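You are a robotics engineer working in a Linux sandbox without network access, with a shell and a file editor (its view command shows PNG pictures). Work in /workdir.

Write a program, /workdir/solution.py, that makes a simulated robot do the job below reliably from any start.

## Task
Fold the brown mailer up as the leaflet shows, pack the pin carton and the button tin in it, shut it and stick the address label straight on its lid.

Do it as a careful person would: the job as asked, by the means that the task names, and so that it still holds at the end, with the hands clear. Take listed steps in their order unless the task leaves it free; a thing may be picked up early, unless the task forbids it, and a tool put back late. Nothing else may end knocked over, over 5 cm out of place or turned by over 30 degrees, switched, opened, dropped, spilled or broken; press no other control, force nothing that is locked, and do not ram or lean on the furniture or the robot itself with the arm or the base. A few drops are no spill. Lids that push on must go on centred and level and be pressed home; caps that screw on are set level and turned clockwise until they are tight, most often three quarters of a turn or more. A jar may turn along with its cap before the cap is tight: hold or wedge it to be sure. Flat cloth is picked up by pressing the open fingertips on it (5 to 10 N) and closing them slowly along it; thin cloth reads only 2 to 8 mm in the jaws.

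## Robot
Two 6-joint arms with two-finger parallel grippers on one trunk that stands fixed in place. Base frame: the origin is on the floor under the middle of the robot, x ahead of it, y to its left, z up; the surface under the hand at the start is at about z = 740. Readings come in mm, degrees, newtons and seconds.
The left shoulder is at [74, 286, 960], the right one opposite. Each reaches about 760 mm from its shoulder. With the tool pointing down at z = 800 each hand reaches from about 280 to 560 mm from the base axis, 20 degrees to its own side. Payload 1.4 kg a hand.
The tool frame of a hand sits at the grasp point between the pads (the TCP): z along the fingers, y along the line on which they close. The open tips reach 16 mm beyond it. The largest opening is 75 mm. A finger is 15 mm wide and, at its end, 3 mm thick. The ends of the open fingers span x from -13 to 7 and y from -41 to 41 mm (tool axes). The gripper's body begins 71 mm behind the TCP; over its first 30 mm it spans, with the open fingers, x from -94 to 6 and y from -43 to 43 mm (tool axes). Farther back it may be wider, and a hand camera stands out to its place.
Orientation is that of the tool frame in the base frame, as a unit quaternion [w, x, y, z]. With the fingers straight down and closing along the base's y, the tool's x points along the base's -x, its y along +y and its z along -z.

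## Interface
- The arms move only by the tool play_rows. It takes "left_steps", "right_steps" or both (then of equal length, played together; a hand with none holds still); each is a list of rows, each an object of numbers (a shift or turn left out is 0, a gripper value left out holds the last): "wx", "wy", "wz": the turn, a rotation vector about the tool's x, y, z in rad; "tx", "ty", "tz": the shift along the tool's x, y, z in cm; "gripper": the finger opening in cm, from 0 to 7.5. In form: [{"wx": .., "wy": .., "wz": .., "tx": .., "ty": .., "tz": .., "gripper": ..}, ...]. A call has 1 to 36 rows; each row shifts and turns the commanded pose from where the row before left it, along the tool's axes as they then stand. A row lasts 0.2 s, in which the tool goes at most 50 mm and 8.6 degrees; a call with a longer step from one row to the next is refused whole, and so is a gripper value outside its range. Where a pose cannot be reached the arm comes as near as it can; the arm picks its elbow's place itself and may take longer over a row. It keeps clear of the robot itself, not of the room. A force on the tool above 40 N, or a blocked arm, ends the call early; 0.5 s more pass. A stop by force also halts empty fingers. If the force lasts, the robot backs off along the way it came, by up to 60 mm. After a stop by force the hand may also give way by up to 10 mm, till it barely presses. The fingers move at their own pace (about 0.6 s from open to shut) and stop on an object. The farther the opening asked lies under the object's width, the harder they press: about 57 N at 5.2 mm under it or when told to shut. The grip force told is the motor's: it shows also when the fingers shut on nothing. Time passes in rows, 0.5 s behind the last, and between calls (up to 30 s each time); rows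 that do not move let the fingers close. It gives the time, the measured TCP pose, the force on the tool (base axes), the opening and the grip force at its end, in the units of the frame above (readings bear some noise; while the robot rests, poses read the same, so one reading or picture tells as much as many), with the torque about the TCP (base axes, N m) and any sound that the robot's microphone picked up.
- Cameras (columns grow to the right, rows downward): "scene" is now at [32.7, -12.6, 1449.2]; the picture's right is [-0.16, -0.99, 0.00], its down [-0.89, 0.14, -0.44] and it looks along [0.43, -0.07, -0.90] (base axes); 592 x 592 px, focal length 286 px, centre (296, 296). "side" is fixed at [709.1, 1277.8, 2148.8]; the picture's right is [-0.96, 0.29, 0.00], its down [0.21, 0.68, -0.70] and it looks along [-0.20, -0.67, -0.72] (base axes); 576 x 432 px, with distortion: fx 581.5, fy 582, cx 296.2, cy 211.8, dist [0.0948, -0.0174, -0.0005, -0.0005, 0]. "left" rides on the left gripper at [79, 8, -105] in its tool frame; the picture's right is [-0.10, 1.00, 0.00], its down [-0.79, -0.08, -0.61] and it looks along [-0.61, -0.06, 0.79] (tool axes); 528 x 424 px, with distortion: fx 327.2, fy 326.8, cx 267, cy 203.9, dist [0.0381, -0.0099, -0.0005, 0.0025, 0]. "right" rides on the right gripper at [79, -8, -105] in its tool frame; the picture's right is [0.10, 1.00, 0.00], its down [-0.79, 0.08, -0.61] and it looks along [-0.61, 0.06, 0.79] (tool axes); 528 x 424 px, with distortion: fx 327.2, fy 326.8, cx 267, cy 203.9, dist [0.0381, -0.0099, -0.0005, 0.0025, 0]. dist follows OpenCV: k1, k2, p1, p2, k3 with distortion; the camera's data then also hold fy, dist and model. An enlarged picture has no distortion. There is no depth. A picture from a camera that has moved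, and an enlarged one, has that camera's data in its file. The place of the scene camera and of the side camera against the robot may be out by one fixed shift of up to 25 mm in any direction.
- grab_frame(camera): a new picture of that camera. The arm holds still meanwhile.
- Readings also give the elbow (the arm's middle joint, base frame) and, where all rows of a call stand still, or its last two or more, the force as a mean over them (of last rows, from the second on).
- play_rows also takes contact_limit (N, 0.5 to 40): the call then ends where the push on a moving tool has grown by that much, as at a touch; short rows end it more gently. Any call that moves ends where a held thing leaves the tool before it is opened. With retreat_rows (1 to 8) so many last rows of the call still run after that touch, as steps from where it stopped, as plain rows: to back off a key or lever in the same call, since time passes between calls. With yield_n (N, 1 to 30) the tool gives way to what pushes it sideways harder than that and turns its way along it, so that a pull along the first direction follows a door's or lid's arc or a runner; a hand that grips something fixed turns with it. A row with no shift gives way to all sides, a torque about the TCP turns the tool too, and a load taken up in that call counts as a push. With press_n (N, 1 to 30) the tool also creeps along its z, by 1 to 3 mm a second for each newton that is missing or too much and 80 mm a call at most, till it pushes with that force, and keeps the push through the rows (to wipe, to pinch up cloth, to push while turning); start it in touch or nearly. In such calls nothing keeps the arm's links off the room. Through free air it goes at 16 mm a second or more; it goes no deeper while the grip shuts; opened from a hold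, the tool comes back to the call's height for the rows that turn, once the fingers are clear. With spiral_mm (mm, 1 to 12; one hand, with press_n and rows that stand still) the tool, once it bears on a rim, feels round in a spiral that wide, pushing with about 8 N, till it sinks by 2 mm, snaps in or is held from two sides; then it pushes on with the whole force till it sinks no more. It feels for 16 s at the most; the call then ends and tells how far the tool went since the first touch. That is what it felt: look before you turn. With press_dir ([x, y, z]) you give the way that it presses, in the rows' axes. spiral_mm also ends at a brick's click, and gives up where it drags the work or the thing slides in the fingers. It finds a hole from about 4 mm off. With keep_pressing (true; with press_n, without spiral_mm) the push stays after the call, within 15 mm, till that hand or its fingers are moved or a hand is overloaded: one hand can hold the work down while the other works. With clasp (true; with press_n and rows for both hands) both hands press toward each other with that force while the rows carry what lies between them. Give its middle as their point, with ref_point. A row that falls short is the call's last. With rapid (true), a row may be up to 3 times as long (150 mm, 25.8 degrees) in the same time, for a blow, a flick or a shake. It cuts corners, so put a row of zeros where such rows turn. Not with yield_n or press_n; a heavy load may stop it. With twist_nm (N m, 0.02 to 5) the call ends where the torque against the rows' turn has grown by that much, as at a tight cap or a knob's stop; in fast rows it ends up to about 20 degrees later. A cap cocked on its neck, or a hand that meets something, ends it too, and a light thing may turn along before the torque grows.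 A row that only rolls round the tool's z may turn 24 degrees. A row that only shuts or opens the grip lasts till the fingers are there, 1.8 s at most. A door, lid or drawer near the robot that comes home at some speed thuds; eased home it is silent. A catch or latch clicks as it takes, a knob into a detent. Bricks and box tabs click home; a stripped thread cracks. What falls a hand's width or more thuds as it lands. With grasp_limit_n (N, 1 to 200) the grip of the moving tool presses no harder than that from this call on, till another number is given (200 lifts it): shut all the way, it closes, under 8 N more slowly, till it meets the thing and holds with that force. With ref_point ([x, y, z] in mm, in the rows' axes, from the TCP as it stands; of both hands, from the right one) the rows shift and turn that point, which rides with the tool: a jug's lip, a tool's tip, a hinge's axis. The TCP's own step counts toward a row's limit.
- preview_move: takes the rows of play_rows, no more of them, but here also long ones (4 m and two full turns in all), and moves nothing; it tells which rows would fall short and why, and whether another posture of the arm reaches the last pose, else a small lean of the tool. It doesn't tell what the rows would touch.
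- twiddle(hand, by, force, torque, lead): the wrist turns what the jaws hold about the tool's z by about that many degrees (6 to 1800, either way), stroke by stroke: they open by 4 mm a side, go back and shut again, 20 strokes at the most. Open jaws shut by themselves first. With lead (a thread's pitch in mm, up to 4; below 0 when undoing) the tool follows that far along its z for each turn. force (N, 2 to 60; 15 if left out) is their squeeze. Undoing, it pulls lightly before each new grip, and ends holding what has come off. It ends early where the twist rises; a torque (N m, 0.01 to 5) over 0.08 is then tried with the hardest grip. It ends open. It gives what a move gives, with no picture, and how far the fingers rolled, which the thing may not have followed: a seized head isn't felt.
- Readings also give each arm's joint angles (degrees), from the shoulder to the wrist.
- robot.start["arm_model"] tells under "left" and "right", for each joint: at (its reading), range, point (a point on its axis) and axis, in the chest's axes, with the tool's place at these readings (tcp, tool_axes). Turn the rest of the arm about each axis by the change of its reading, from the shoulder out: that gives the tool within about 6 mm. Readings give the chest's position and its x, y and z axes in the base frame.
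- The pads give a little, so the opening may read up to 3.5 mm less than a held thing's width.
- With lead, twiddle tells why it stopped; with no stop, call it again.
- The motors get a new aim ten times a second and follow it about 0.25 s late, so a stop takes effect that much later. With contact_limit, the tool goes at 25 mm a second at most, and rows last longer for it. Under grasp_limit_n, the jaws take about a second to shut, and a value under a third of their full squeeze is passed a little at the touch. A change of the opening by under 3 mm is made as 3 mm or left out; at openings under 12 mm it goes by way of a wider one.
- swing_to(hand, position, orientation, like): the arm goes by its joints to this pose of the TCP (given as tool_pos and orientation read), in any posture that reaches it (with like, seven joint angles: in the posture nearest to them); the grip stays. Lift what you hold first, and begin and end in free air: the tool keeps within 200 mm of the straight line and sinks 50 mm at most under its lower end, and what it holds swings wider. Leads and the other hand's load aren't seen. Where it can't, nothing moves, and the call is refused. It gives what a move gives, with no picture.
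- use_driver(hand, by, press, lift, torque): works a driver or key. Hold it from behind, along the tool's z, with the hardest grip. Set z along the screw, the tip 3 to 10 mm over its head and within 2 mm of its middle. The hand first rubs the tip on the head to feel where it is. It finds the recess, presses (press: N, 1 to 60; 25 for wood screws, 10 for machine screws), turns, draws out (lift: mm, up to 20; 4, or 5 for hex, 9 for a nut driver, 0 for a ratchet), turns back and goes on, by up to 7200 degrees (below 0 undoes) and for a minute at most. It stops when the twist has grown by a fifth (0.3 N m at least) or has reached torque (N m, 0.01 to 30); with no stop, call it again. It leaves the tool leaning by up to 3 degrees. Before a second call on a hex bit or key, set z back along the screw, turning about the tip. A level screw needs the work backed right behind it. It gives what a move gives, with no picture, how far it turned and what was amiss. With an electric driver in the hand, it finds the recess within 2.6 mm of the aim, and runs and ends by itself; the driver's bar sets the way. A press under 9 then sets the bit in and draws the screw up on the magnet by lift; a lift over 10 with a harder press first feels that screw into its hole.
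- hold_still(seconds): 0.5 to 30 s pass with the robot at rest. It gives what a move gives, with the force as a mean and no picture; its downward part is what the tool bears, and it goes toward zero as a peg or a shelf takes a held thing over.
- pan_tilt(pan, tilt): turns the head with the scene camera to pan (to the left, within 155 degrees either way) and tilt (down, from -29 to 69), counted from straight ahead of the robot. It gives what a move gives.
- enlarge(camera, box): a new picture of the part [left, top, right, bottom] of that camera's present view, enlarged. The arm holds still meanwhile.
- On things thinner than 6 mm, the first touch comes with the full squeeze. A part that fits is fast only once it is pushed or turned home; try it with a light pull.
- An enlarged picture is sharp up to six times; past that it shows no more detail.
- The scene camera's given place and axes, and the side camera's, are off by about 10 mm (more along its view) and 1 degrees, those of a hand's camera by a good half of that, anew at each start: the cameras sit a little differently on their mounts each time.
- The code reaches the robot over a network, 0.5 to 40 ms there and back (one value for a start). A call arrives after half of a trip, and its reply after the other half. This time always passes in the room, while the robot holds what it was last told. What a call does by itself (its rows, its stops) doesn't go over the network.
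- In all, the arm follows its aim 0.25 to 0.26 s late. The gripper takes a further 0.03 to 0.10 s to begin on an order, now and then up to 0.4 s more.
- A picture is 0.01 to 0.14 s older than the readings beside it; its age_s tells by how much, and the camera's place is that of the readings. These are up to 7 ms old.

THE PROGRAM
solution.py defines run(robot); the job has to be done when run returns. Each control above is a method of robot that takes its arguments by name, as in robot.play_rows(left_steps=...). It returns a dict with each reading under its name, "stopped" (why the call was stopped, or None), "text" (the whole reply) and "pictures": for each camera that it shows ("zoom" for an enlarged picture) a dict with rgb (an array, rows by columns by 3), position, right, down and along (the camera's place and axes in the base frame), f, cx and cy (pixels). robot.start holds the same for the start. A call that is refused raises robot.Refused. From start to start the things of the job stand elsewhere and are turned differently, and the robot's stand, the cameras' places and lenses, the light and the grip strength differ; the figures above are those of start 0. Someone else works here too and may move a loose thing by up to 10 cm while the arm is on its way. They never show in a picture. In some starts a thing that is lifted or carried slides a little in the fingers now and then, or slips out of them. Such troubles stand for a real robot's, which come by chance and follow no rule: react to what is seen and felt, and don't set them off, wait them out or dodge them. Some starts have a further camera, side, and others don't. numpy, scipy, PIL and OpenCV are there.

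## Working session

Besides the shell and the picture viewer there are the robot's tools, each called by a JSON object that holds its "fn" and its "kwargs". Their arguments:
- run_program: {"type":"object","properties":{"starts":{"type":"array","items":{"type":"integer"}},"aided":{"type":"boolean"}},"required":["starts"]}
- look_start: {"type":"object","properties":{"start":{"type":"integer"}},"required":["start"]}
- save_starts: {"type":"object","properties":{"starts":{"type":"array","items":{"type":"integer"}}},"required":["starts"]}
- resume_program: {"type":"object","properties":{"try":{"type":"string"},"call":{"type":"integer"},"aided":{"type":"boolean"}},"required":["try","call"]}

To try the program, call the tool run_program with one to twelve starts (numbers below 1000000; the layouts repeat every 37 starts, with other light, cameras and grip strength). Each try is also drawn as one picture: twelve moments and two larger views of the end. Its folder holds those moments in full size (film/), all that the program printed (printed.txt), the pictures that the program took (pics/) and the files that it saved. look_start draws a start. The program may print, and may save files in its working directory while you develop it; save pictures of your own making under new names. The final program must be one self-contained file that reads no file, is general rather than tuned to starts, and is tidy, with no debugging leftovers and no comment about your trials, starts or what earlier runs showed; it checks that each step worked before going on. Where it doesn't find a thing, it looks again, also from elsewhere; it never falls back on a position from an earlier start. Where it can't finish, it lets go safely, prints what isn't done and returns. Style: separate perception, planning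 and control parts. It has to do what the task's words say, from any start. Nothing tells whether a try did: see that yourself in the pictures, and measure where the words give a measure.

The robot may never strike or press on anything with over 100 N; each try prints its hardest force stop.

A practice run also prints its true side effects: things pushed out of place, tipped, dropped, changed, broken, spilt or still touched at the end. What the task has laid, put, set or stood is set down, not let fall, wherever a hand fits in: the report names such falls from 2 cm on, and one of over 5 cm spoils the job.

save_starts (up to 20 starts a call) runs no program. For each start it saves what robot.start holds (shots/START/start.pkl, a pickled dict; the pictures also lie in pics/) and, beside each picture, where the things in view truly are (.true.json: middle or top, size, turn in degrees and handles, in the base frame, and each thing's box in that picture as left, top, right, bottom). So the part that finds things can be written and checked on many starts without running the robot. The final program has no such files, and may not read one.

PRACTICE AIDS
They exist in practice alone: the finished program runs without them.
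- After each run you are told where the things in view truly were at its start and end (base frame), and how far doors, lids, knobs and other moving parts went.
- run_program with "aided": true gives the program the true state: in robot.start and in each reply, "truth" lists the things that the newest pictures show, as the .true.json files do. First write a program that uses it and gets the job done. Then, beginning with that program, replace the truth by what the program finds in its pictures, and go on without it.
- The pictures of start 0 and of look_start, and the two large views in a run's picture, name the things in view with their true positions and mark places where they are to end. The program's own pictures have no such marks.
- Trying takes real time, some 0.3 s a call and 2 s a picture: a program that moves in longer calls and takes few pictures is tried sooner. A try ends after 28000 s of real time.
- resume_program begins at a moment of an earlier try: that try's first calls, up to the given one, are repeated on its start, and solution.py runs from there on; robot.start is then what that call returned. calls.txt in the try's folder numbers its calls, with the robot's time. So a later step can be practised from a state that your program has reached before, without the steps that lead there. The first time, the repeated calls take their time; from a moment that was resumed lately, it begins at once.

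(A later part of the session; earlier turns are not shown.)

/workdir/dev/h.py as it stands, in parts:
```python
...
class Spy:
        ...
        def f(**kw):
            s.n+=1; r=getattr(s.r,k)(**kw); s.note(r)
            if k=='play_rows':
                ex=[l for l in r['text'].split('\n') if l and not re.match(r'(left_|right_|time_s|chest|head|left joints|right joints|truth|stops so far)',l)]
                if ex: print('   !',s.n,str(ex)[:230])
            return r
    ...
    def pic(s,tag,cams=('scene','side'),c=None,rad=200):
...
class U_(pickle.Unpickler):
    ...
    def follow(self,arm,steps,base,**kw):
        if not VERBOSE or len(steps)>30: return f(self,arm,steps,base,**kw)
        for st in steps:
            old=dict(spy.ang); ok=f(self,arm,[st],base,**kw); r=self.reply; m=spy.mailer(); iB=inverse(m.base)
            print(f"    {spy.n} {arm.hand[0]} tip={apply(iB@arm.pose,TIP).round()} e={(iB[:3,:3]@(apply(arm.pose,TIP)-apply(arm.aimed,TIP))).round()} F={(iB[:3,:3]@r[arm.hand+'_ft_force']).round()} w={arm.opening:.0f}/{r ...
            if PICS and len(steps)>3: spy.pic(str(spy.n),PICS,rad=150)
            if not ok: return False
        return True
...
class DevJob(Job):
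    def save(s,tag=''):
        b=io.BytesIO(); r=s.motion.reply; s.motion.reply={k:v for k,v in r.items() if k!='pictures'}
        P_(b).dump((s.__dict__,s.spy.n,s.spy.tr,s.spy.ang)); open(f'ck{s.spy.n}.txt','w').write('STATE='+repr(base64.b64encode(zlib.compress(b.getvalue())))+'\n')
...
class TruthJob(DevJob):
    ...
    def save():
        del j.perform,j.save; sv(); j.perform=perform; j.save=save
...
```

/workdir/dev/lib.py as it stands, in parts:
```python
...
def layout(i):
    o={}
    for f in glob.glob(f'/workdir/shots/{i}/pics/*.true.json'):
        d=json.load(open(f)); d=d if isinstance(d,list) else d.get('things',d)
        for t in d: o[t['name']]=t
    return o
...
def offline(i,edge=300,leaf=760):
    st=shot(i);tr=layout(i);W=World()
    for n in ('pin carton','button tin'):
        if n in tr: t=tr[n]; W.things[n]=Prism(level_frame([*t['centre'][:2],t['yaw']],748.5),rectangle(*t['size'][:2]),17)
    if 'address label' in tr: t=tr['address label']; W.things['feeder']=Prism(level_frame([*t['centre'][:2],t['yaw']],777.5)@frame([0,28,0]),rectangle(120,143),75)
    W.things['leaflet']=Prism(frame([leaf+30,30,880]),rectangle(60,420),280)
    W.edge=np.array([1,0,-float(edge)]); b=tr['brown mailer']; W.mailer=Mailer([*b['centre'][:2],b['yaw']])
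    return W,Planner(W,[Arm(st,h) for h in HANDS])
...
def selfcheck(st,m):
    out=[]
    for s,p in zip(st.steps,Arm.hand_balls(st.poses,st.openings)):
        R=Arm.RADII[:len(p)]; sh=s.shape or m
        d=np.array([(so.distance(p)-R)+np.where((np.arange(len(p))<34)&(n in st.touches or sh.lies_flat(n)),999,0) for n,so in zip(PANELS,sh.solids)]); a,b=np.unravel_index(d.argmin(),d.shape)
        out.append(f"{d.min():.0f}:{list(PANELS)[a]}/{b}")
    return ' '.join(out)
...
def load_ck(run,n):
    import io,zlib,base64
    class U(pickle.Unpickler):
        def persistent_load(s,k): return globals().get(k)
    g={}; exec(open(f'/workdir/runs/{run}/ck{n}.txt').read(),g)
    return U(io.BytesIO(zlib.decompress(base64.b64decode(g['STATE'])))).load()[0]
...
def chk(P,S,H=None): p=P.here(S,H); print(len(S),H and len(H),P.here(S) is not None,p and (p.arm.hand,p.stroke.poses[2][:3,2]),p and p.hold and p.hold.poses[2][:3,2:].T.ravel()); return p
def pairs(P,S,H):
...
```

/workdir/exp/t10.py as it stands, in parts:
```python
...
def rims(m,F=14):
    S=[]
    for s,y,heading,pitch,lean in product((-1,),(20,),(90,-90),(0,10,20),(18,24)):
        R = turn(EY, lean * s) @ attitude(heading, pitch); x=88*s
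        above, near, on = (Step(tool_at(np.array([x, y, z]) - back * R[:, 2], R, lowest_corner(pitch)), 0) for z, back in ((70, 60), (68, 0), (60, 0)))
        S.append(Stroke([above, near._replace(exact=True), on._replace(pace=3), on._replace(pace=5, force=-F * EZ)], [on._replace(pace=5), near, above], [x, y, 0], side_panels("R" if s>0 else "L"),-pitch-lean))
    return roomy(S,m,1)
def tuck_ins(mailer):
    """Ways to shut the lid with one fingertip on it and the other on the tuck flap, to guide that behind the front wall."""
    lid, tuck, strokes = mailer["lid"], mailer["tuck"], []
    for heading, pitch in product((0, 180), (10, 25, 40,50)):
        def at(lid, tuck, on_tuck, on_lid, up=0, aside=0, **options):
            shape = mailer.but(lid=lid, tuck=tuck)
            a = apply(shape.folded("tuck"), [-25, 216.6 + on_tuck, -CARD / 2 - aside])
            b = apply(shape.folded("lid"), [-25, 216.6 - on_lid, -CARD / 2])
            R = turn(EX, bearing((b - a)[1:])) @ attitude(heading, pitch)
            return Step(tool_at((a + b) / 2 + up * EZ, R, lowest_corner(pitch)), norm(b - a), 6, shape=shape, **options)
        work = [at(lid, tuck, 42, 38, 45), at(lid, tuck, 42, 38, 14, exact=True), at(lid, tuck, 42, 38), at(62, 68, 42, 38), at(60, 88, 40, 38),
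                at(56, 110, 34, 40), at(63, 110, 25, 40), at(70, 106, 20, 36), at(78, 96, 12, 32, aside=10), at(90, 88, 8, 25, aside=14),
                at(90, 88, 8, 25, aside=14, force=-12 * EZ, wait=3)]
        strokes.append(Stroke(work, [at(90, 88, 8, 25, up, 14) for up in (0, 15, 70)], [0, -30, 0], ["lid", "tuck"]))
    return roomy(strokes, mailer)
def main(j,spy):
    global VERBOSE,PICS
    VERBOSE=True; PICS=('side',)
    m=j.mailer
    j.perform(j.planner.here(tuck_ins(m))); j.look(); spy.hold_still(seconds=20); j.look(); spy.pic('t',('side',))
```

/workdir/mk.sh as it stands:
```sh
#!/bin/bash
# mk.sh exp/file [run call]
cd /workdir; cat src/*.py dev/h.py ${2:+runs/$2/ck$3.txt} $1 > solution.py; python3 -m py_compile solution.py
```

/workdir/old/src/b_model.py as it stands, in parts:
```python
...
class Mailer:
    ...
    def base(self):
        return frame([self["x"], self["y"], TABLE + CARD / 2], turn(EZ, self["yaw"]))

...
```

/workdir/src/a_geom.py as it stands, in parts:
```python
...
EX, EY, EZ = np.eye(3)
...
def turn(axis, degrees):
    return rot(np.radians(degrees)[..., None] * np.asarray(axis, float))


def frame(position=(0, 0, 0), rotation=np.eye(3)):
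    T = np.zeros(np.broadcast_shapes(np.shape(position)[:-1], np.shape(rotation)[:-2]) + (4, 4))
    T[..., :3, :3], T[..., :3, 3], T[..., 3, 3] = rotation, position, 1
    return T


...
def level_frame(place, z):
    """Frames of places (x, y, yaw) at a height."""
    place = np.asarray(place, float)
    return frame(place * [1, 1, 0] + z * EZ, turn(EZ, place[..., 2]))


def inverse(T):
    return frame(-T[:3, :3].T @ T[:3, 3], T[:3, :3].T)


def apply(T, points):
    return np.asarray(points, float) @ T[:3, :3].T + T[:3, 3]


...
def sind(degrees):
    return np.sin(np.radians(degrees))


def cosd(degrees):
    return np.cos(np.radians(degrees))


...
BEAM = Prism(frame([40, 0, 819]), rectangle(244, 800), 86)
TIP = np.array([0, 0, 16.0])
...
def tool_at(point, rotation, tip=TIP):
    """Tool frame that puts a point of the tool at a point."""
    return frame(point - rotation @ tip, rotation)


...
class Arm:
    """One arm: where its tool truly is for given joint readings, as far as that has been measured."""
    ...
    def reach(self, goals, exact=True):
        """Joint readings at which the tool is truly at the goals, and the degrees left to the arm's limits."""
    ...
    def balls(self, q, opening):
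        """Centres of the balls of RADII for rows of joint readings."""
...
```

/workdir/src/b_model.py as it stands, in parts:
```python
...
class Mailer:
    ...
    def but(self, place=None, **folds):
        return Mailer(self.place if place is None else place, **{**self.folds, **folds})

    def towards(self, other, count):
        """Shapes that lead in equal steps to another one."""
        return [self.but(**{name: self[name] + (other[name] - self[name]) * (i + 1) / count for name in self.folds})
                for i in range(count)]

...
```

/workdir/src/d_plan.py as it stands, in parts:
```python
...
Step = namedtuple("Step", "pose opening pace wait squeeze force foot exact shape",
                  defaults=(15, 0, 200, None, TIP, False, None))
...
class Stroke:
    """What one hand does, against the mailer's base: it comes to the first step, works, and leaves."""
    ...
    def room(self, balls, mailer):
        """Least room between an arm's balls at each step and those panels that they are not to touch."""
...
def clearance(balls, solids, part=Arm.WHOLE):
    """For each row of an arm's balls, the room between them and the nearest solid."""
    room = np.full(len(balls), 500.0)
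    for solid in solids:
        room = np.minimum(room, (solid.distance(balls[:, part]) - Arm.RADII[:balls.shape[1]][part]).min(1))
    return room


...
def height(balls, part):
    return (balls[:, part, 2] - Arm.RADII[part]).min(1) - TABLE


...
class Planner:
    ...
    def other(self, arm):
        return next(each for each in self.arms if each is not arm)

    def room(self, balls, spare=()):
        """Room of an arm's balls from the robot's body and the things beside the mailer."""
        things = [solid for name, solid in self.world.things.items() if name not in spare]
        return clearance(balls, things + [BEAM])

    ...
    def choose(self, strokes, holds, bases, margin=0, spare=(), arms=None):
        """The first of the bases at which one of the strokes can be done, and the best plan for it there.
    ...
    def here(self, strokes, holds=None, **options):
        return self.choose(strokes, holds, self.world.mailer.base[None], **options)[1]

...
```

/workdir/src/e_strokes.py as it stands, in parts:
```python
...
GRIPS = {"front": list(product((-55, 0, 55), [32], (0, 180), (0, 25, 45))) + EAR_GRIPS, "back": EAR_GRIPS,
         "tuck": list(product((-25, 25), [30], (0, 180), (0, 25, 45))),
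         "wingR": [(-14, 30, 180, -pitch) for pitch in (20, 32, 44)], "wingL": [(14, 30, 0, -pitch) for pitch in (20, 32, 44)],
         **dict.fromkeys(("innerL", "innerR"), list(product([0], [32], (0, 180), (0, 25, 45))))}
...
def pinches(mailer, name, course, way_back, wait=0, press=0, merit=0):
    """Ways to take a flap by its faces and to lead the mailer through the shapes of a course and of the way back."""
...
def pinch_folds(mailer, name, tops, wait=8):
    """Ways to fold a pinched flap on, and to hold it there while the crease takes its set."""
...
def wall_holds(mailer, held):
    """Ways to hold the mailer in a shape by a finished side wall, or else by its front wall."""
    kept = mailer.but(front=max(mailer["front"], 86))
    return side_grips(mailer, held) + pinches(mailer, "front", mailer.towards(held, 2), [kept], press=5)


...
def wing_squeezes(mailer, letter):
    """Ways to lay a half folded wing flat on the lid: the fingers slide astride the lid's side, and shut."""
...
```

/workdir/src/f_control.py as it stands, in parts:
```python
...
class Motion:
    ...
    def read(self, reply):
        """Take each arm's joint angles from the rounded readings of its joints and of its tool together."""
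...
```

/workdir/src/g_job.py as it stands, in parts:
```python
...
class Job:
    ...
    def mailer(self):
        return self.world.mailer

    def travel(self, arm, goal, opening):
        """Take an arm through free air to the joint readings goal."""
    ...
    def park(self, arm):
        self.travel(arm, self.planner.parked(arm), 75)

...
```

{"fn": "resume_program", "kwargs": {"try": "084_start28", "call": 873, "aided": true}}

```text
start 28: the program ran to its end; ended at 2258 s after 32 calls; force stops 0; side effects: none; picture: runs/087_start28/film.png
truly, at the start (base frame, mm): brown mailer middle [403.0, -1.0, 741.0], turned -98.0 degrees; pin carton middle [676.0, 223.0, 748.0], turned -140.0 degrees; brown mailer inside top [406.0, -2.0, 743.0], turned -98.0 degrees; button tin middle [388.0, 336.0, 748.0], turned 18.0 degrees; address label middle [608.0, -337.0, 815.0], turned -78.0 degrees; brown mailer right front ear middle [307.0, -103.0, 741.0], turned to -0.0 degrees (shut 90.0, open 0.0); brown mailer left front ear middle [337.0, 122.0, 741.0], turned to -0.0 degrees (shut 90.0, open 0.0); brown mailer right outer wall middle [386.0, -123.0, 741.0], turned to -0.0 degrees (shut 90.0, open 0.0); brown mailer left wall top middle [423.0, 152.0, 741.0], turned to 0.0 degrees (shut 90.0, open 0.0); brown mailer left inner wall middle [427.0, 184.0, 741.0], turned to 0.0 degrees (shut 90.0, open 0.0); brown mailer left outer wall middle [419.0, 120.0, 741.0], turned to -0.0 degrees (shut 90.0, open 0.0); brown mailer right wall top middle [382.0, -155.0, 741.0], turned to 0.0 degrees (shut 90.0, open 0.0); brown mailer front wall middle [321.0, 10.0, 741.0], turned to -0.0 degrees (shut 90.0, open 0.0); brown mailer right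 inner wall middle [378.0, -186.0, 741.0], turned to 0.0 degrees (shut 90.0, open 0.0); brown mailer right back ear middle [468.0, -125.0, 741.0], turned to 0.0 degrees (shut 90.0, open 0.0); brown mailer left back ear middle [498.0, 101.0, 741.0], turned to 0.0 degrees (shut 90.0, open 0.0)
truly, at the end (base frame, mm): brown mailer middle [571.0, -85.0, 741.0], turned -61.0 degrees; pin carton middle [553.0, -53.0, 751.0], turned -152.0 degrees; button tin middle [583.0, -116.0, 751.0], turned 24.0 degrees; address label middle [608.0, -337.0, 815.0], turned -78.0 degrees; brown mailer tuck flap middle [521.0, -112.0, 853.0], turned to 50.9 degrees (shut 90.0, open 0.0); brown mailer lid middle [580.0, -80.0, 830.0], turned to 53.3 degrees (shut 90.0, open 0.0); brown mailer left lid wing middle [532.0, -18.0, 813.0], turned to 102.6 degrees (shut 90.0, open 0.0); brown mailer left wall top middle [528.0, -6.0, 800.0], turned to 83.6 degrees (shut 90.0, open 0.0); brown mailer front wall middle [524.0, -110.0, 770.0], turned to 90.8 degrees (shut 90.0, open 0.0); brown mailer left front ear middle [501.0, -20.0, 769.0], turned to 89.5 degrees (shut 90.0, open 0.0); brown mailer left inner wall middle [530.0, -9.0, 772.0], turned to 95.6 degrees (shut 90.0, open 0.0); brown mailer left outer wall middle [526.0, -3.0, 771.0], turned to 89.6 degrees (shut 90.0, open 0.0); brown mailer right lid wing middle [606.0, -154.0, 813.0], turned to 102.9 degrees (shut 90.0, open 0.0); brown mailer right wall top middle [614.0, -164.0, 799.0], turned to 91.3 degrees (shut 90.0, open 0.0); brown mailer back wall middle [618.0, -59.0, 771.0], turned to 91.3 degrees (shut 90.0, open 0.0); brown mailer right front ear middle [588.0, -178.0, 769.0], turned to 89.5 degrees (shut 90.0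, open 0.0)
truly, parts that move: brown mailer right front ear turns from 90 (shut) to 0 (open) degrees: -0 at the start, -0 to 89.5 on the way, 89.5 at the end; brown mailer left front ear turns from 90 (shut) to 0 (open) degrees: -0 at the start, -0 to 89.5 on the way, 89.5 at the end; brown mailer right outer wall turns from 90 (shut) to 0 (open) degrees: -0 at the start, -0 to 89.5 on the way, 89.5 at the end; brown mailer left wall top turns from 90 (shut) to 0 (open) degrees: 0 at the start, 0 to 83.6 on the way, 83.6 at the end; brown mailer left inner wall turns from 90 (shut) to 0 (open) degrees: 0 at the start, 0 to 95.6 on the way, 95.6 at the end; brown mailer left outer wall turns from 90 (shut) to 0 (open) degrees: -0 at the start, -0 to 89.6 on the way, 89.6 at the end; brown mailer right wall top turns from 90 (shut) to 0 (open) degrees: 0 at the start, 0 to 91.3 on the way, 91.3 at the end; brown mailer front wall turns from 90 (shut) to 0 (open) degrees: -0 at the start, -0 to 91.3 on the way, 90.8 at the end
  do left z=[ 0.8 -0.2 -0.6] at=[-33. -18. 178.] n=14  cpu=1
    878 l tip=[-19. -19. 140.] e=[2. 2. 3.] F=[-0.  0. -2.] w=70/0 B=[0. 0.],0,0 
    881 l tip=[-22. -21. 128.] e=[-1. -0.  4.] F=[1. 2. 2.] w=70/0 B=[0. 0.],0,0 
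    883 l tip=[-20. -37.  93.] e=[1. 0. 1.] F=[ 6.  2. -1.] w=67/0 B=[0. 0.],0,0 tuck=64 lid=62
    885 l tip=[-20. -36.  92.] e=[ 1. -1.  1.] F=[ 7.  2. -1.] w=58/0 B=[-0.  4.],-1,0 tuck=69 lid=65
    887 l tip=[-17. -33.  99.] e=[ 3. -1.  4.] F=[ 2. -0.  1.] w=46/0 B=[ 0. 10.],-2,0 
    889 l tip=[-17. -35.  98.] e=[3. 0. 7.] F=[-3. -2.  2.] w=41/0 B=[ 0. 12.],-2,0 
    891 l tip=[-18. -41.  90.] e=[1. 1. 6.] F=[1. 1. 1.] w=39/0 B=[ 1. 13.],-2,0 lid=68
    893 l tip=[-15. -46.  87.] e=[5. 6. 9.] F=[-7. -4.  2.] w=45/0 B=[ 1. 13.],-2,0 tuck=64 lid=71
    895 l tip=[-16. -55.  69.] e=[3. 4. 8.] F=[-1.  0.  3.] w=42/0 B=[ 1. 13.],-2,0 lid=82
    897 l tip=[-26. -57.  57.] e=[37. 18. 41.] F=[ 1.  0. 13.] w=42/1 B=[ 1. 13.],-2,0 tuck=44 front=91 lid=86
    899 l tip=[-17. -54.  68.] e=[2. 5. 7.] F=[-2. -1. -0.] w=42/0 B=[ 1. 13.],-2,0 tuck=51 lid=82
    900 l tip=[-18. -55.  80.] e=[1. 5. 4.] F=[-1.  0. -3.] w=42/0 B=[ 1. 13.],-2,0 lid=75
    901 l tip=[-20. -57. 132.] e=[-1.  3.  1.] F=[ 0.  0. -2.] w=42/0 B=[ 1. 13.],-2,0 lid=53
#902 t=2237 [571. -85. -61.] front=91 back=91 lid=53 tuck=51 oR=90 tR=91 iR=88 beR=90 feR=90 wR=103 oL=90 tL=84 iL=96 beL=90 feL=90 wL=103 
#904 t=2258 [571. -85. -61.] front=91 back=91 lid=53 tuck=51 oR=90 tR=91 iR=88 beR=90 feR=90 wR=103 oL=90 tL=84 iL=96 beL=90 feL=90 wL=103 
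real 62 cpu 1
```

```bash
cd /workdir && sed -i 's/product((-1,),(20,),(90,-90),(0,10,20),(18,24))/product((1,),(-20,0,20),(90,-90),(0,10,20,30),(10,18,24))/; s/j.planner.here(tuck_ins(m))/j.planner.here(tuck_ins(m),rims(m))/; s/\[-25, 216.6/[15, 216.6/' exp/t10.py && cat > /tmp/a.py <<'EOF'
exec(open('dev/lib.py').read())
TruthJob=None
exec(open('exp/t10.py').read())
d=load_ck('084_start28',873); P=d['planner']; m=P.world.mailer
S=tuck_ins(m); chk(P,S,rims(m)); pairs(P,S,rims(m))
EOF
python3 /tmp/a.py; ./mk.sh exp/t10.py 084_start28 873
```

```text
8 40 False None None
```

```bash
cd /workdir && sed -i 's/\[15, 216.6/[-15, 216.6/' exp/t10.py && python3 /tmp/a.py; ./mk.sh exp/t10.py 084_start28 873
```

```text
8 40 True ('left', array([ 0.8, -0.2, -0.6])) [ -0.4   0.5  -0.8  95.  -22.4  75.6]
(92.0, (1, 1, 45), 'left', array([ 0.8, -0.2, -0.6]), array([-0.4,  0.5, -0.8, 95. , -2.4, 75.6]))
(91.0, (1, 1, 45), 'left', array([ 0.8, -0.2, -0.6]), array([ -0.4,   0.5,  -0.8,  95. , -22.4,  75.6]))
(81.0, (1, 1, 45), 'left', array([ 0.8, -0.2, -0.6]), array([ -0.3,   0.5,  -0.8,  93.3, -22.4,  76.3]))
```

{"fn": "resume_program", "kwargs": {"try": "084_start28", "call": 873, "aided": true}}

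```text
start 28: the program ran to its end; ended at 2288 s after 42 calls; force stops 0; side effects: none; picture: runs/088_start28/film.png
truly, at the start (base frame, mm): brown mailer middle [403.0, -1.0, 741.0], turned -98.0 degrees; pin carton middle [676.0, 223.0, 748.0], turned -140.0 degrees; brown mailer inside top [406.0, -2.0, 743.0], turned -98.0 degrees; button tin middle [388.0, 336.0, 748.0], turned 18.0 degrees; address label middle [608.0, -337.0, 815.0], turned -78.0 degrees; brown mailer right front ear middle [307.0, -103.0, 741.0], turned to -0.0 degrees (shut 90.0, open 0.0); brown mailer left front ear middle [337.0, 122.0, 741.0], turned to -0.0 degrees (shut 90.0, open 0.0); brown mailer right outer wall middle [386.0, -123.0, 741.0], turned to -0.0 degrees (shut 90.0, open 0.0); brown mailer left wall top middle [423.0, 152.0, 741.0], turned to 0.0 degrees (shut 90.0, open 0.0); brown mailer left inner wall middle [427.0, 184.0, 741.0], turned to 0.0 degrees (shut 90.0, open 0.0); brown mailer left outer wall middle [419.0, 120.0, 741.0], turned to -0.0 degrees (shut 90.0, open 0.0); brown mailer right wall top middle [382.0, -155.0, 741.0], turned to 0.0 degrees (shut 90.0, open 0.0); brown mailer front wall middle [321.0, 10.0, 741.0], turned to -0.0 degrees (shut 90.0, open 0.0); brown mailer right inner wall middle [378.0, -186.0, 741.0], turned to 0.0 degrees (shut 90.0, open 0.0); brown mailer right back ear middle [468.0, -125.0, 741.0], turned to 0.0 degrees (shut 90.0, open 0.0); brown mailer left back ear middle [498.0, 101.0, 741.0], turned to 0.0 degrees (shut 90.0, open 0.0)
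truly, at the end (base frame, mm): brown mailer middle [560.0, -91.0, 741.0], turned -59.0 degrees; pin carton middle [541.0, -59.0, 751.0], turned -150.0 degrees; button tin middle [574.0, -121.0, 751.0], turned 26.0 degrees; address label middle [608.0, -337.0, 815.0], turned -78.0 degrees; brown mailer right lid wing middle [598.0, -158.0, 814.0], turned to 102.9 degrees (shut 90.0, open 0.0); brown mailer right wall top middle [606.0, -168.0, 799.0], turned to 92.8 degrees (shut 90.0, open 0.0); brown mailer right front ear middle [580.0, -184.0, 769.0], turned to 89.5 degrees (shut 90.0, open 0.0); brown mailer tuck flap middle [513.0, -119.0, 852.0], turned to 57.9 degrees (shut 90.0, open 0.0); brown mailer right outer wall middle [608.0, -171.0, 771.0], turned to 89.5 degrees (shut 90.0, open 0.0); brown mailer right inner wall middle [604.0, -165.0, 771.0], turned to 86.5 degrees (shut 90.0, open 0.0); brown mailer lid middle [570.0, -85.0, 831.0], turned to 52.9 degrees (shut 90.0, open 0.0); brown mailer front wall middle [514.0, -118.0, 770.0], turned to 90.6 degrees (shut 90.0, open 0.0); label feeder middle [648.0, -329.0, 777.0], turned -78.0 degrees; brown mailer back wall middle [606.0, -63.0, 771.0], turned to 90.8 degrees (shut 90.0, open 0.0); brown mailer left lid wing middle [519.0, -25.0, 814.0], turned to 102.6 degrees (shut 90.0, open 0.0); brown mailer left wall top middle [514.0, -13.0, 800.0], turned to 83.6 degrees (shut 90.0, open 0.0)
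truly, parts that move: brown mailer right front ear turns from 90 (shut) to 0 (open) degrees: -0 at the start, -0 to 90 on the way, 89.5 at the end; brown mailer left front ear turns from 90 (shut) to 0 (open) degrees: -0 at the start, -0 to 89.5 on the way, 89.5 at the end; brown mailer right outer wall turns from 90 (shut) to 0 (open) degrees: -0 at the start, -0 to 90.4 on the way, 89.5 at the end; brown mailer left wall top turns from 90 (shut) to 0 (open) degrees: 0 at the start, 0 to 83.6 on the way, 83.6 at the end; brown mailer left inner wall turns from 90 (shut) to 0 (open) degrees: 0 at the start, 0 to 95.6 on the way, 95.6 at the end; brown mailer left outer wall turns from 90 (shut) to 0 (open) degrees: -0 at the start, -0 to 89.6 on the way, 89.6 at the end; brown mailer right wall top turns from 90 (shut) to 0 (open) degrees: 0 at the start, 0 to 94 on the way, 92.8 at the end; brown mailer front wall turns from 90 (shut) to 0 (open) degrees: -0 at the start, -0 to 91.3 on the way, 90.6 at the end
  do left z=[ 0.8 -0.2 -0.6] at=[-23. -18. 178.] n=14 hold [ 95. -22.  76.] cpu=1
    879 r tip=[ 91. -14.  71.] e=[ 2.  1. -0.] F=[-4. -8.  1.] w=0/37 B=[0. 0.],0,0 
    880 r tip=[ 89. -16.  62.] e=[-0. -1. -1.] F=[-5. -9.  4.] w=0/37 B=[0. 0.],0,0 
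    881 r tip=[ 88. -18.  58.] e=[-10.  20.  21.] F=[-1. -3. 16.] w=0/37 B=[0. 0.],0,0 tR=94 iR=86
    884 l tip=[-10. -21. 138.] e=[ 1. -0.  0.] F=[-8. -5. -1.] w=71/0 B=[0. 0.],0,0 
    887 l tip=[-11. -21. 125.] e=[ 0. -1.  2.] F=[-6. -3.  2.] w=71/0 B=[0. 0.],0,0 
    889 l tip=[-11. -37.  89.] e=[-0.  0. -3.] F=[ 6.  1. -2.] w=68/0 B=[0. 0.],0,0 tuck=65 lid=64
    891 l tip=[-10. -34.  88.] e=[ 1. -2. -3.] F=[ 4.  1. -1.] w=58/1 B=[0. 0.],0,0 tuck=74 lid=66
    893 l tip=[-10. -29.  92.] e=[ 1. -8. -3.] F=[ 6. -1.  1.] w=46/0 B=[0. 0.],0,0 tuck=87 lid=64
    895 l tip=[-10. -28.  93.] e=[ 1. -4.  2.] F=[-8. -5.  2.] w=40/2 B=[0. 0.],0,0 tuck=92
    897 l tip=[-10. -30.  87.] e=[ 1. -1.  3.] F=[2. 1. 1.] w=40/2 B=[0. 0.],0,0 tuck=90 lid=68
    899 l tip=[ -7. -37.  83.] e=[4. 2. 5.] F=[-5. -1.  4.] w=45/1 B=[0. 0.],0,0 tuck=70 lid=72
    901 l tip=[ -7. -41.  68.] e=[3. 5. 7.] F=[0. 1. 3.] w=42/1 B=[0. 0.],0,0 tuck=64 lid=82
    903 l tip=[-14. -43.  57.] e=[41. 17. 41.] F=[-2. -1. 12.] w=42/2 B=[0. 0.],0,0 tuck=53 front=91 lid=86
    905 l tip=[ -7. -42.  66.] e=[4. 4. 5.] F=[-4. -2.  1.] w=42/0 B=[0. 0.],0,0 tuck=57 lid=83
    906 l tip=[ -9. -43.  76.] e=[1. 3. 0.] F=[ 0. -1. -4.] w=42/0 B=[0. 0.],0,0 lid=77
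    907 l tip=[-11. -43. 128.] e=[-0.  3. -3.] F=[-0. -1. -3.] w=42/0 B=[0. 0.],0,0 lid=53 back=91
    909 r tip=[ 89. -15.  63.] e=[-1. -1. -0.] F=[2. 3. 1.] w=0/37 B=[0. 0.],0,0 tR=93
    910 r tip=[ 89. -15.  69.] e=[-0. -0. -2.] F=[-3. -5. -1.] w=0/37 B=[0. 0.],0,0 
    911 r tip=[110. -46. 117.] e=[-1. -1. -4.] F=[ 3.  7. -2.] w=0/37 B=[0. 0.],0,0 
#912 t=2267 [560. -91. -59.] front=91 back=91 lid=53 tuck=58 oR=90 tR=93 iR=86 beR=90 feR=90 wR=103 oL=90 tL=84 iL=96 beL=90 feL=90 wL=103 
#914 t=2288 [560. -91. -59.] front=91 back=91 lid=53 tuck=58 oR=90 tR=93 iR=86 beR=90 feR=90 wR=103 oL=90 tL=84 iL=96 beL=90 feL=90 wL=103 
real 121 cpu 2
```

```bash
cd /workdir && python3 - <<'EOF'
s=open('exp/t10.py').read()
s=s.replace("at(56, 110, 34, 40), at(63, 110, 25, 40), at(70, 106, 20, 36),","at(55, 112, 38, 36,force=3*EY,wait=2), at(62, 112, 32, 36,force=3*EY), at(70, 108, 26, 34,force=3*EY),").replace('at(60, 88, 40, 38)','at(58, 88, 42, 38,force=2*EY)').replace("; PICS=('side',)","")
open('exp/t10.py','w').write(s)
EOF
python3 /tmp/a.py | head -1; ./mk.sh exp/t10.py 084_start28 873
```

```text
8 40 True ('left', array([ 0.8, -0.2, -0.6])) [ -0.4   0.5  -0.8  95.  -22.4  75.6]
```

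{"fn": "resume_program", "kwargs": {"try": "084_start28", "call": 873, "aided": true}}

```text
start 28: the program ran to its end; ended at 2290 s after 31 calls; force stops 0; side effects: none; picture: runs/089_start28/film.png
truly, at the start (base frame, mm): brown mailer middle [403.0, -1.0, 741.0], turned -98.0 degrees; pin carton middle [676.0, 223.0, 748.0], turned -140.0 degrees; brown mailer inside top [406.0, -2.0, 743.0], turned -98.0 degrees; button tin middle [388.0, 336.0, 748.0], turned 18.0 degrees; address label middle [608.0, -337.0, 815.0], turned -78.0 degrees; brown mailer right front ear middle [307.0, -103.0, 741.0], turned to -0.0 degrees (shut 90.0, open 0.0); brown mailer left front ear middle [337.0, 122.0, 741.0], turned to -0.0 degrees (shut 90.0, open 0.0); brown mailer right outer wall middle [386.0, -123.0, 741.0], turned to -0.0 degrees (shut 90.0, open 0.0); brown mailer left wall top middle [423.0, 152.0, 741.0], turned to 0.0 degrees (shut 90.0, open 0.0); brown mailer left inner wall middle [427.0, 184.0, 741.0], turned to 0.0 degrees (shut 90.0, open 0.0); brown mailer left outer wall middle [419.0, 120.0, 741.0], turned to -0.0 degrees (shut 90.0, open 0.0); brown mailer right wall top middle [382.0, -155.0, 741.0], turned to 0.0 degrees (shut 90.0, open 0.0); brown mailer front wall middle [321.0, 10.0, 741.0], turned to -0.0 degrees (shut 90.0, open 0.0); brown mailer right inner wall middle [378.0, -186.0, 741.0], turned to 0.0 degrees (shut 90.0, open 0.0); brown mailer right back ear middle [468.0, -125.0, 741.0], turned to 0.0 degrees (shut 90.0, open 0.0); brown mailer left back ear middle [498.0, 101.0, 741.0], turned to 0.0 degrees (shut 90.0, open 0.0)
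truly, at the end (base frame, mm): brown mailer middle [561.0, -91.0, 741.0], turned -60.0 degrees; pin carton middle [542.0, -59.0, 751.0], turned -150.0 degrees; button tin middle [574.0, -121.0, 751.0], turned 26.0 degrees; address label middle [608.0, -337.0, 815.0], turned -78.0 degrees; brown mailer right wall top middle [606.0, -168.0, 799.0], turned to 92.8 degrees (shut 90.0, open 0.0); brown mailer right front ear middle [580.0, -184.0, 769.0], turned to 89.5 degrees (shut 90.0, open 0.0); brown mailer right lid wing middle [600.0, -157.0, 777.0], turned to 102.9 degrees (shut 90.0, open 0.0); brown mailer right outer wall middle [608.0, -171.0, 771.0], turned to 89.5 degrees (shut 90.0, open 0.0); brown mailer right inner wall middle [604.0, -165.0, 771.0], turned to 86.4 degrees (shut 90.0, open 0.0); brown mailer lid middle [561.0, -90.0, 797.0], turned to 91.5 degrees (shut 90.0, open 0.0); brown mailer front wall middle [514.0, -118.0, 770.0], turned to 89.4 degrees (shut 90.0, open 0.0); brown mailer tuck flap middle [516.0, -116.0, 769.0], turned to 88.0 degrees (shut 90.0, open 0.0); label feeder middle [648.0, -329.0, 777.0], turned -78.0 degrees; brown mailer back wall middle [607.0, -64.0, 771.0], turned to 90.9 degrees (shut 90.0, open 0.0); brown mailer left lid wing middle [522.0, -23.0, 777.0], turned to 102.6 degrees (shut 90.0, open 0.0); brown mailer left wall top middle [515.0, -13.0, 800.0], turned to 83.6 degrees (shut 90.0, open 0.0)
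truly, parts that move: brown mailer right front ear turns from 90 (shut) to 0 (open) degrees: -0 at the start, -0 to 89.5 on the way, 89.5 at the end; brown mailer left front ear turns from 90 (shut) to 0 (open) degrees: -0 at the start, -0 to -0 on the way, -0 at the end; brown mailer right outer wall turns from 90 (shut) to 0 (open) degrees: -0 at the start, -0 to 90.4 on the way, 89.5 at the end; brown mailer left wall top turns from 90 (shut) to 0 (open) degrees: 0 at the start, 0 to 83.6 on the way, 83.6 at the end; brown mailer left inner wall turns from 90 (shut) to 0 (open) degrees: 0 at the start, 0 to 95.6 on the way, 95.6 at the end; brown mailer left outer wall turns from 90 (shut) to 0 (open) degrees: -0 at the start, -0 to 89.6 on the way, 89.5 at the end; brown mailer right wall top turns from 90 (shut) to 0 (open) degrees: 0 at the start, 0 to 94 on the way, 92.8 at the end; brown mailer front wall turns from 90 (shut) to 0 (open) degrees: -0 at the start, -0 to 89.9 on the way, 89.4 at the end
  do left z=[ 0.8 -0.2 -0.6] at=[-23. -18. 178.] n=14 hold [ 95. -22.  76.] cpu=1
    878 r tip=[ 90. -15.  72.] e=[ 0. -0.  1.] F=[-3. -7.  0.] w=0/37 B=[0. 0.],0,0 
    879 r tip=[ 89. -14.  63.] e=[0. 1. 0.] F=[3. 2. 6.] w=0/37 B=[0. 0.],0,0 
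    880 r tip=[ 90. -16.  58.] e=[-8. 22. 21.] F=[ 1.  2. 19.] w=0/37 B=[0. 0.],0,0 tR=94 iR=86
    883 l tip=[-11. -21. 137.] e=[ 0.  0. -0.] F=[-9. -5. -1.] w=70/0 B=[0. 0.],0,0 
    884 l tip=[-10. -21. 126.] e=[1. 0. 3.] F=[-0. -0.  1.] w=70/0 B=[0. 0.],0,0 
    885 l tip=[-12. -36.  90.] e=[-1.  1. -1.] F=[-0. -0.  0.] w=67/0 B=[0. 0.],0,0 tuck=64 lid=64
    886 l tip=[-12. -28.  90.] e=[-1. -6. -5.] F=[ 6. -0. -2.] w=59/0 B=[0. 0.],0,0 tuck=82
    887 l tip=[-12. -21.  93.] e=[  0. -10.  -6.] F=[ 3. -1. -2.] w=44/2 B=[0. 0.],0,0 tuck=106 lid=60 back=89
    888 l tip=[-13. -22.  90.] e=[-0. -8. -3.] F=[-1. -4.  4.] w=41/1 B=[0. 0.],0,0 tuck=107
    889 l tip=[-12. -24.  87.] e=[ 0. -4.  1.] F=[-9. -6.  4.] w=38/3 B=[1. 1.],-1,0 tuck=110 lid=64
    890 l tip=[ -6. -30.  87.] e=[ 5. 10.  9.] F=[-7. -2.  4.] w=45/1 B=[1. 1.],-1,0 tuck=102 lid=66
    891 l tip=[ -7. -42.  68.] e=[3. 6. 7.] F=[0. 0. 3.] w=42/1 B=[1. 1.],-1,0 tuck=96 lid=82 back=90
    892 l tip=[-20. -47.  50.] e=[34. 15. 34.] F=[ 1.  1. 13.] w=42/2 B=[1. 1.],-1,0 tuck=88 lid=92
    893 l tip=[-11. -44.  62.] e=[-1.  4.  1.] F=[ 3.  1. -1.] w=42/0 B=[1. 1.],-1,0 
    894 l tip=[-12. -44.  75.] e=[-1.  4. -1.] F=[ 5.  2. -2.] w=42/0 B=[1. 1.],-1,0 
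    895 l tip=[-11. -43. 129.] e=[-1.  4. -2.] F=[ 2. -1. -3.] w=42/0 B=[1. 1.],-1,0 
    897 r tip=[ 90. -12.  63.] e=[1. 2. 0.] F=[-3. -5. -0.] w=0/37 B=[1. 1.],-1,0 tR=93
    898 r tip=[ 89. -12.  72.] e=[0. 1. 1.] F=[-4. -5. -0.] w=0/37 B=[1. 1.],-1,0 
    899 r tip=[111. -43. 117.] e=[ 0.  0. -3.] F=[4. 8. 0.] w=0/37 B=[1. 1.],-1,0 
#900 t=2268 [561. -91. -60.] front=89 back=91 lid=92 tuck=88 oR=90 tR=93 iR=86 beR=90 feR=90 wR=103 oL=90 tL=84 iL=96 beL=90 feL=90 wL=103 
#902 t=2290 [561. -91. -60.] front=89 back=91 lid=92 tuck=88 oR=90 tR=93 iR=86 beR=90 feR=90 wR=103 oL=90 tL=84 iL=96 beL=90 feL=90 wL=103 
real 103 cpu 1
```

```bash
cd /workdir && cat > /tmp/a.py <<'EOF'
exec(open('dev/lib.py').read())
d=load_ck('080_start28',383); P=d['planner']; W=P.world; m=W.mailer; print(m.place)
GRIPS['wingR']=[(-14,30,180,-p) for p in (32,44,54,62)]
GRIPS['wingL']=[(14,30,0,-p) for p in (32,44,54,62)]
import io,contextlib
def pm(S,H=None):
    print(len(S),H and len(H))
    th=W.things; W.things={}; W.edge=np.array([1,0,-320.])
    for x in (400,440,480,520):
        print(x,' | '.join(''.join((lambda p:p.arm.hand[0] if p else '.')(P.choose(S,H,level_frame([[x,y,yaw]],741.4),4)[1]) for yaw in range(-170,0,10)) for y in (-60,0,60)))
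print('wing pinch'); pm(pinch_folds(m,'wingR',[100]),wall_holds(m,m))
W.mailer=m=m.but(wingR=53); print('squeeze'); pm(wing_squeezes(m,'R'))
W.mailer=m=m.but(wingR=103); print('wing pinch'); pm(pinch_folds(m,'wingL',[100]),wall_holds(m,m))
W.mailer=m=m.but(wingL=103)
for top in (100,110):
    a,b,c=m.but(tuck=top),m.but(tuck=45,lid=50),m.but(tuck=55,lid=22)
    print('tuck'); pm(pinches(m,'tuck',m.towards(a,8),a.towards(b,4)+b.towards(c,2)))
EOF
time python3 /tmp/a.py
```

```text
[427.   3. -86.]
wing pinch
3 17
400 ...rrrrrrr....... | ...rrrrrrr....... | ....rrrrrr.......
440 ...rrrrrr........ | ...rrrrrr........ | ....rrrrrr.......
480 ...rrrrrr........ | ...rrrrrr........ | ....rrrrr........
520 ...rrrrr......... | ...rrrrr......... | .....rrrr........
squeeze
3 None
400 rrrrrrrrrr....... | rrrrrrrrrr....... | rrrrrrrrrr.......
440 rrrrrrrrr........ | rrrrrrrrrr....... | rrrrrrrrrr.......
480 rrrrrrrrr........ | rrrrrrrrr........ | rlrrrrrrr........
520 rrrrrrrr......... | lrrrrrrr......... | llrrrrrrr........
wing pinch
3 16
400 .......llllll.... | .......lllllll... | .......lllllll...
440 .......llllll.... | ........llllll... | ........llllll...
480 ........llll..... | ........llllll... | .........lllll...
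520 ........llll..... | .........llll.... | .........lllll...
tuck
12 None
400 ................. | ................. | .................
440 ................. | ................. | .................
480 ...........lll... | ............lll.. | ..rrrr...........
520 ...........llll.. | .rrr.......llll.. | ..rrr........lll.
tuck
12 None
400 ................. | ................. | .................
440 ................. | ................. | .................
480 ................. | ................. | .................
520 ................. | ................. | .................
real	0m20.828s
user	0m20.545s
sys	0m0.352s
```

```bash
cd /workdir && cat >> dev/lib.py <<'EOF'
def pm(P,S,H=None,xs=(400,440,480),ys=(-60,0,60),tag=''):
    W=P.world; print(tag,len(S),H and len(H)); th,e=W.things,W.edge; W.things={}; W.edge=np.array([1,0,-320.])
    for x in xs:
        print(x,' | '.join(''.join((lambda p:(p.arm.hand[0] if p else '.'))(P.choose(S,H,level_frame([[x,y,yaw]],741.4),4)[1]).translate(str.maketrans('lr.','LR_') if yaw==-90 else {}) for yaw in range(-170,0,10)) for y in ys))
    W.things,W.edge=th,e
EOF
cat > /tmp/a.py <<'EOF'
exec(open('dev/lib.py').read())
d=load_ck('080_start28',383); P=d['planner']; W=P.world; m=W.mailer; print(m.place)
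W.mailer=m=m.but(wingL=103,wingR=103)
for g in (((10,25),(45,)),((10,25),(55,)),((0,15),(63,)),((-15,0),(70,))):
  GRIPS['tuck']=[(s*x,32,h,p) for x,p in product(*g) for s,h in ((-1,0),(1,180))]
  for top,lid in ((102,-4),):
    a,b,c=m.but(tuck=top,lid=lid),m.but(tuck=46,lid=38),m.but(tuck=55,lid=15)
    S=pinches(m,'tuck',m.towards(a,8),a.towards(b,4)+b.towards(c,2))
    pm(P,S,tag=g)
    if S: print(P.arms[0].reach(m.base@S[0].poses)[1]); print(P.room(P.arms[0].balls(P.arms[0].reach(m.base@S[0].poses)[0],0))); print(selfcheck(S[0],m))
EOF
time python3 /tmp/a.py
```

```text
[427.   3. -86.]
((10, 25), (45,)) 4 None
400 ........_........ | ........_........ | ........_........
440 ........_....l... | ........_........ | ........_........
480 ........_..llll.. | ........_........ | ..rr...._........
[ 22.9  36.9  36.5  55.1  60.8  57.2  47.2  38.3  24.7   2.3 -16.6 -14.6 -12.5 -10.5  -8.6  10.2  27.8  27.8  13.5]
[229.3 180.5 180.6 179.3 176.9 173.3 168.7 140.1  90.8  47.5  26.3  13.    5.2   2.    1.6  45.8  87.7  87.7  93. ]
78:wingL/2 30:lid/2 28:lid/2 28:lid/3 27:lid/3 27:lid/3 27:lid/3 27:lid/3 27:lid/3 24:wingL/27 22:wingL/27 25:wingL/27 27:lid/3 27:lid/3 27:lid/3 27:lid/3 27:lid/3 30:lid/3 59:wingL/3
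((10, 25), (55,)) 4 None
400 ........_........ | ........_........ | ........_........
440 ........_....lll. | ........_........ | ........_........
480 ........_...llll. | ........_......l. | .rr....._........
[ 35.8  40.1  40.   45.7  51.6  53.9  43.9  36.3  20.2   0.5 -16.  -14.9 -13.9 -13.2 -12.8   5.   21.7  21.7  11.8]
[219.3 179.8 179.9 178.5 176.1 172.6 168.1 134.5  91.6  55.8  39.3  24.9  14.3   7.    2.   43.6  83.6  83.6  81.6]
66:wingL/2 30:lid/2 27:lid/3 27:lid/3 26:lid/3 26:lid/3 26:lid/3 26:lid/3 23:wingL/33 15:wingL/27 13:wingL/27 16:wingL/27 26:lid/3 26:lid/3 26:lid/3 26:lid/3 26:lid/3 29:lid/3 50:wingL/3
((0, 15), (63,)) 4 None
400 ........_........ | ........_........ | ........_........
440 ........_.....lll | ........_........ | .r......_........
480 l.......L..llllll | r......._.....lll | rrr....._........
[ 29.4  33.7  33.6  38.7  43.9  48.8  44.   35.4  18.    1.4 -12.8 -12.3 -12.1 -12.2 -12.8   3.1  18.2  18.2  14.3]
[210.3 165.  165.1 164.7 163.8 162.4 160.5 133.   96.5  67.8  55.1  39.9  27.1  16.5   7.6  45.9  83.7  83.7  75.7]
60:lid/2 26:tuck/44 26:tuck/44 26:tuck/44 26:lid/3 26:lid/3 25:lid/3 25:lid/3 20:wingL/33 11:wingL/33 7:wingL/33 11:wingL/33 22:wingL/33 25:lid/3 25:lid/3 25:lid/3 25:lid/3 26:tuck/44 43:wingL/3
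((-15, 0), (70,)) 2 None
400 ........_........ | ........_........ | ........_........
440 ........_....llll | ........_......ll | rr......_........
480 l.......Lllllllll | r......._.....lll | rrrr...._.......l
[ 23.7  29.3  29.2  33.7  38.2  42.4  45.3  31.2  16.8   3.2  -8.4  -8.4  -8.9  -9.7 -11.    2.8  15.8  15.8  12.6]
[196.  140.5 140.5 140.5 140.7 141.  141.5 134.2 104.4  82.   72.4  56.5  42.2  29.4  17.7  52.1  87.2  87.2  75. ]
51:lid/2 12:tuck/44 12:tuck/44 12:tuck/44 12:tuck/44 12:tuck/44 12:tuck/44 12:tuck/44 12:tuck/44 11:wingL/43 3:wingL/43 11:wingL/33 12:tuck/44 12:tuck/44 12:tuck/44 12:tuck/44 12:tuck/44 12:tuck/44 39:wingL/9
real	0m2.169s
user	0m2.299s
sys	0m0.060s
```

```bash
cd /workdir && cat > /tmp/a.py <<'EOF'
exec(open('dev/lib.py').read())
def grip(phi,dip,flip):
    R=turn(EX,-dip)@turn(EZ,phi)@np.c_[flip*EX,-flip*EZ,EY]
    return tool_at(np.array([20*sind(phi),-33,0]),R)
for i in range(37):
    W,P=offline(i); tr=layout(i)
    if 'address label' not in tr: print(i,'-'); continue
    t=tr['address label']; L=level_frame([*t['centre'][:2],t['yaw']],815)
    out=[]
    for dip in (0,20,40):
        s=''
        for phi in (-90,-60,-30,0,30,60,90):
            c='.'
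            for a in P.arms:
              for flip in (1,-1):
                T=L@grip(phi,dip,flip); Ts=np.array([T@frame(-35*EZ),T,frame(30*EZ)@T])
                q,sl=a.reach(Ts); b=a.balls(q,12)
                if sl.min()>4 and clearance(b,[BEAM]).min()>8 and height(b,Arm.WHOLE).min()>3: c=a.hand[0]
            s+=c
        out.append(s)
    print(i,t['centre'][:2],t['yaw'],' '.join(out))
EOF
python3 /tmp/a.py
```

```text
0 [279.0, -444.0] -59.0 ....... ...r... ...r...
1 [576.0, -236.0] -57.0 ll..... lrrrr.. lrrrr..
2 [383.0, -162.0] -94.0 ....... ....... .lrr.r.
3 [384.0, -452.0] -70.0 ....... ...r... ..rrr..
4 [305.0, -378.0] -91.0 ....... l...... .r..r..
5 [395.0, -363.0] -81.0 l...... lr..r.. lr.rr..
6 [463.0, -311.0] -57.0 l...... l..rr.. lrrrr..
7 [408.0, -220.0] -106.0 l...... llr.... llrr.r.
8 [226.0, -337.0] -67.0 ....... ....... .......
9 [513.0, -124.0] -119.0 .l.rl.. .llrr.. .llrrr.
10 [354.0, -553.0] -52.0 ....... ..r.... .rrr...
11 [496.0, -246.0] -79.0 lll.... lrr.rr. lrrrrr.
12 [445.0, -275.0] -67.0 ll..... lr.rr.. lrrrr..
13 [431.0, -155.0] -101.0 l...... llrr... .lrrrr.
14 [497.0, -415.0] -80.0 ....... .r.rr.. .rrrr..
15 [357.0, -233.0] -111.0 l...... ll..... llrr...
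16 [281.0, -242.0] -76.0 ....... ....... .....r.
17 [459.0, -226.0] -124.0 .l..... .llr... .lrrr..
18 [376.0, -358.0] -126.0 .ll.... .lr.... .lrr.r.
19 [347.0, -266.0] -119.0 ll..... ll..... llrr...
20 [401.0, -271.0] -72.0 l...... lr..r.. lrrrr..
21 [611.0, -226.0] -78.0 lrl.... lrrrr.. lrrrr..
22 [370.0, -276.0] -76.0 l...... ....... .rr.rr.
23 [529.0, -298.0] -112.0 .lll... .lrr.r. .lrrrr.
24 [369.0, -484.0] -51.0 ....... ..rr... ...r...
25 [493.0, -231.0] -122.0 .lll... .llr... .lrrrr.
26 [477.0, -157.0] -64.0 ....... .rl.r.. .rrrr..
27 [356.0, -355.0] -71.0 ....... ....... .l.rr..
28 [608.0, -337.0] -78.0 .r..r.. .rrrr.. .rrrr..
29 [316.0, -139.0] -105.0 ....... ....... .lr....
30 [559.0, -379.0] -115.0 ....... ..rrrr. ..rrrr.
31 [350.0, -209.0] -125.0 ....... .ll.... .lrr...
32 [337.0, -328.0] -63.0 ....... ....... ...rr..
33 [493.0, -204.0] -125.0 .lll... .llrr.. .llrr..
34 [313.0, -379.0] -120.0 ll..... ll..... lrr..r.
35 [526.0, -276.0] -112.0 .lll... .lrr.r. .lrrrr.
36 [335.0, -312.0] -60.0 ....... ....... ...rr..
```

```bash
cd /workdir && cat > exp/t11.py <<'EOF'
JOB=TruthJob
def label_tool(point, dip, swing, flip):
    return tool_at(np.asarray(point, float), turn(EX, -dip) @ turn(EZ, swing) @ np.c_[flip * EX, -flip * EZ, EY])
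def label_picks(mailer, label, dips=(45,)):
    strokes, T = [], inverse(mailer.base) @ label
    for dip, swing, flip in product(dips, (0, -15, 15), (1, -1)):
        def at(peeled, opening, back=0, **options):
            spot = [0, -30.5 + peeled * (1 - cosd(dip)), peeled * sind(dip)]
            return Step(T @ label_tool(spot, dip, swing, flip) @ frame(-back * EZ), opening, **options)
        work = [at(0, 28, 55), at(0, 28, 18, exact=True), at(0, 28, pace=5, exact=True), at(0, 0, wait=0.6)]
        strokes.append(Stroke(work, [at(s, 0, pace=4) for s in (20,40,60,80,100)], merit=-abs(swing)))
    return strokes
def lab(spy):
    t=spy.tr['address label']; f=spy.tr.get('label feeder',{}); return f"L {t['centre']} {t['yaw']} tilt {t['tilt']} {t['foot_top_z']} {t['size']} F {f.get('centre')}"
def main(j,spy):
    t=spy.tr['address label']; L=level_frame([*t['centre'][:2],t['yaw']],815)
    p=j.planner.here(label_picks(j.mailer,L),spare=['feeder']); arm=p.arm; base=j.mailer.base
    j.park(j.planner.other(arm)); j.travel(arm,arm.reach(base@p.stroke.poses[0])[0],28)
    for i,st in enumerate(p.stroke.steps[1:]):
        j.motion.follow(arm,[st],base); r=j.motion.reply
        print(spy.n,apply(inverse(L)@arm.pose,TIP),r[arm.hand+'_ft_force'],arm.opening,lab(spy))
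        if i in (1,2,3,4,6,7): spy.pic(str(spy.n),('side',arm.hand),L[:3,3]+[0,0,15],85)
    j.save()
EOF
./mk.sh exp/t11.py 089_start28 902
```

```text
(no output)
```

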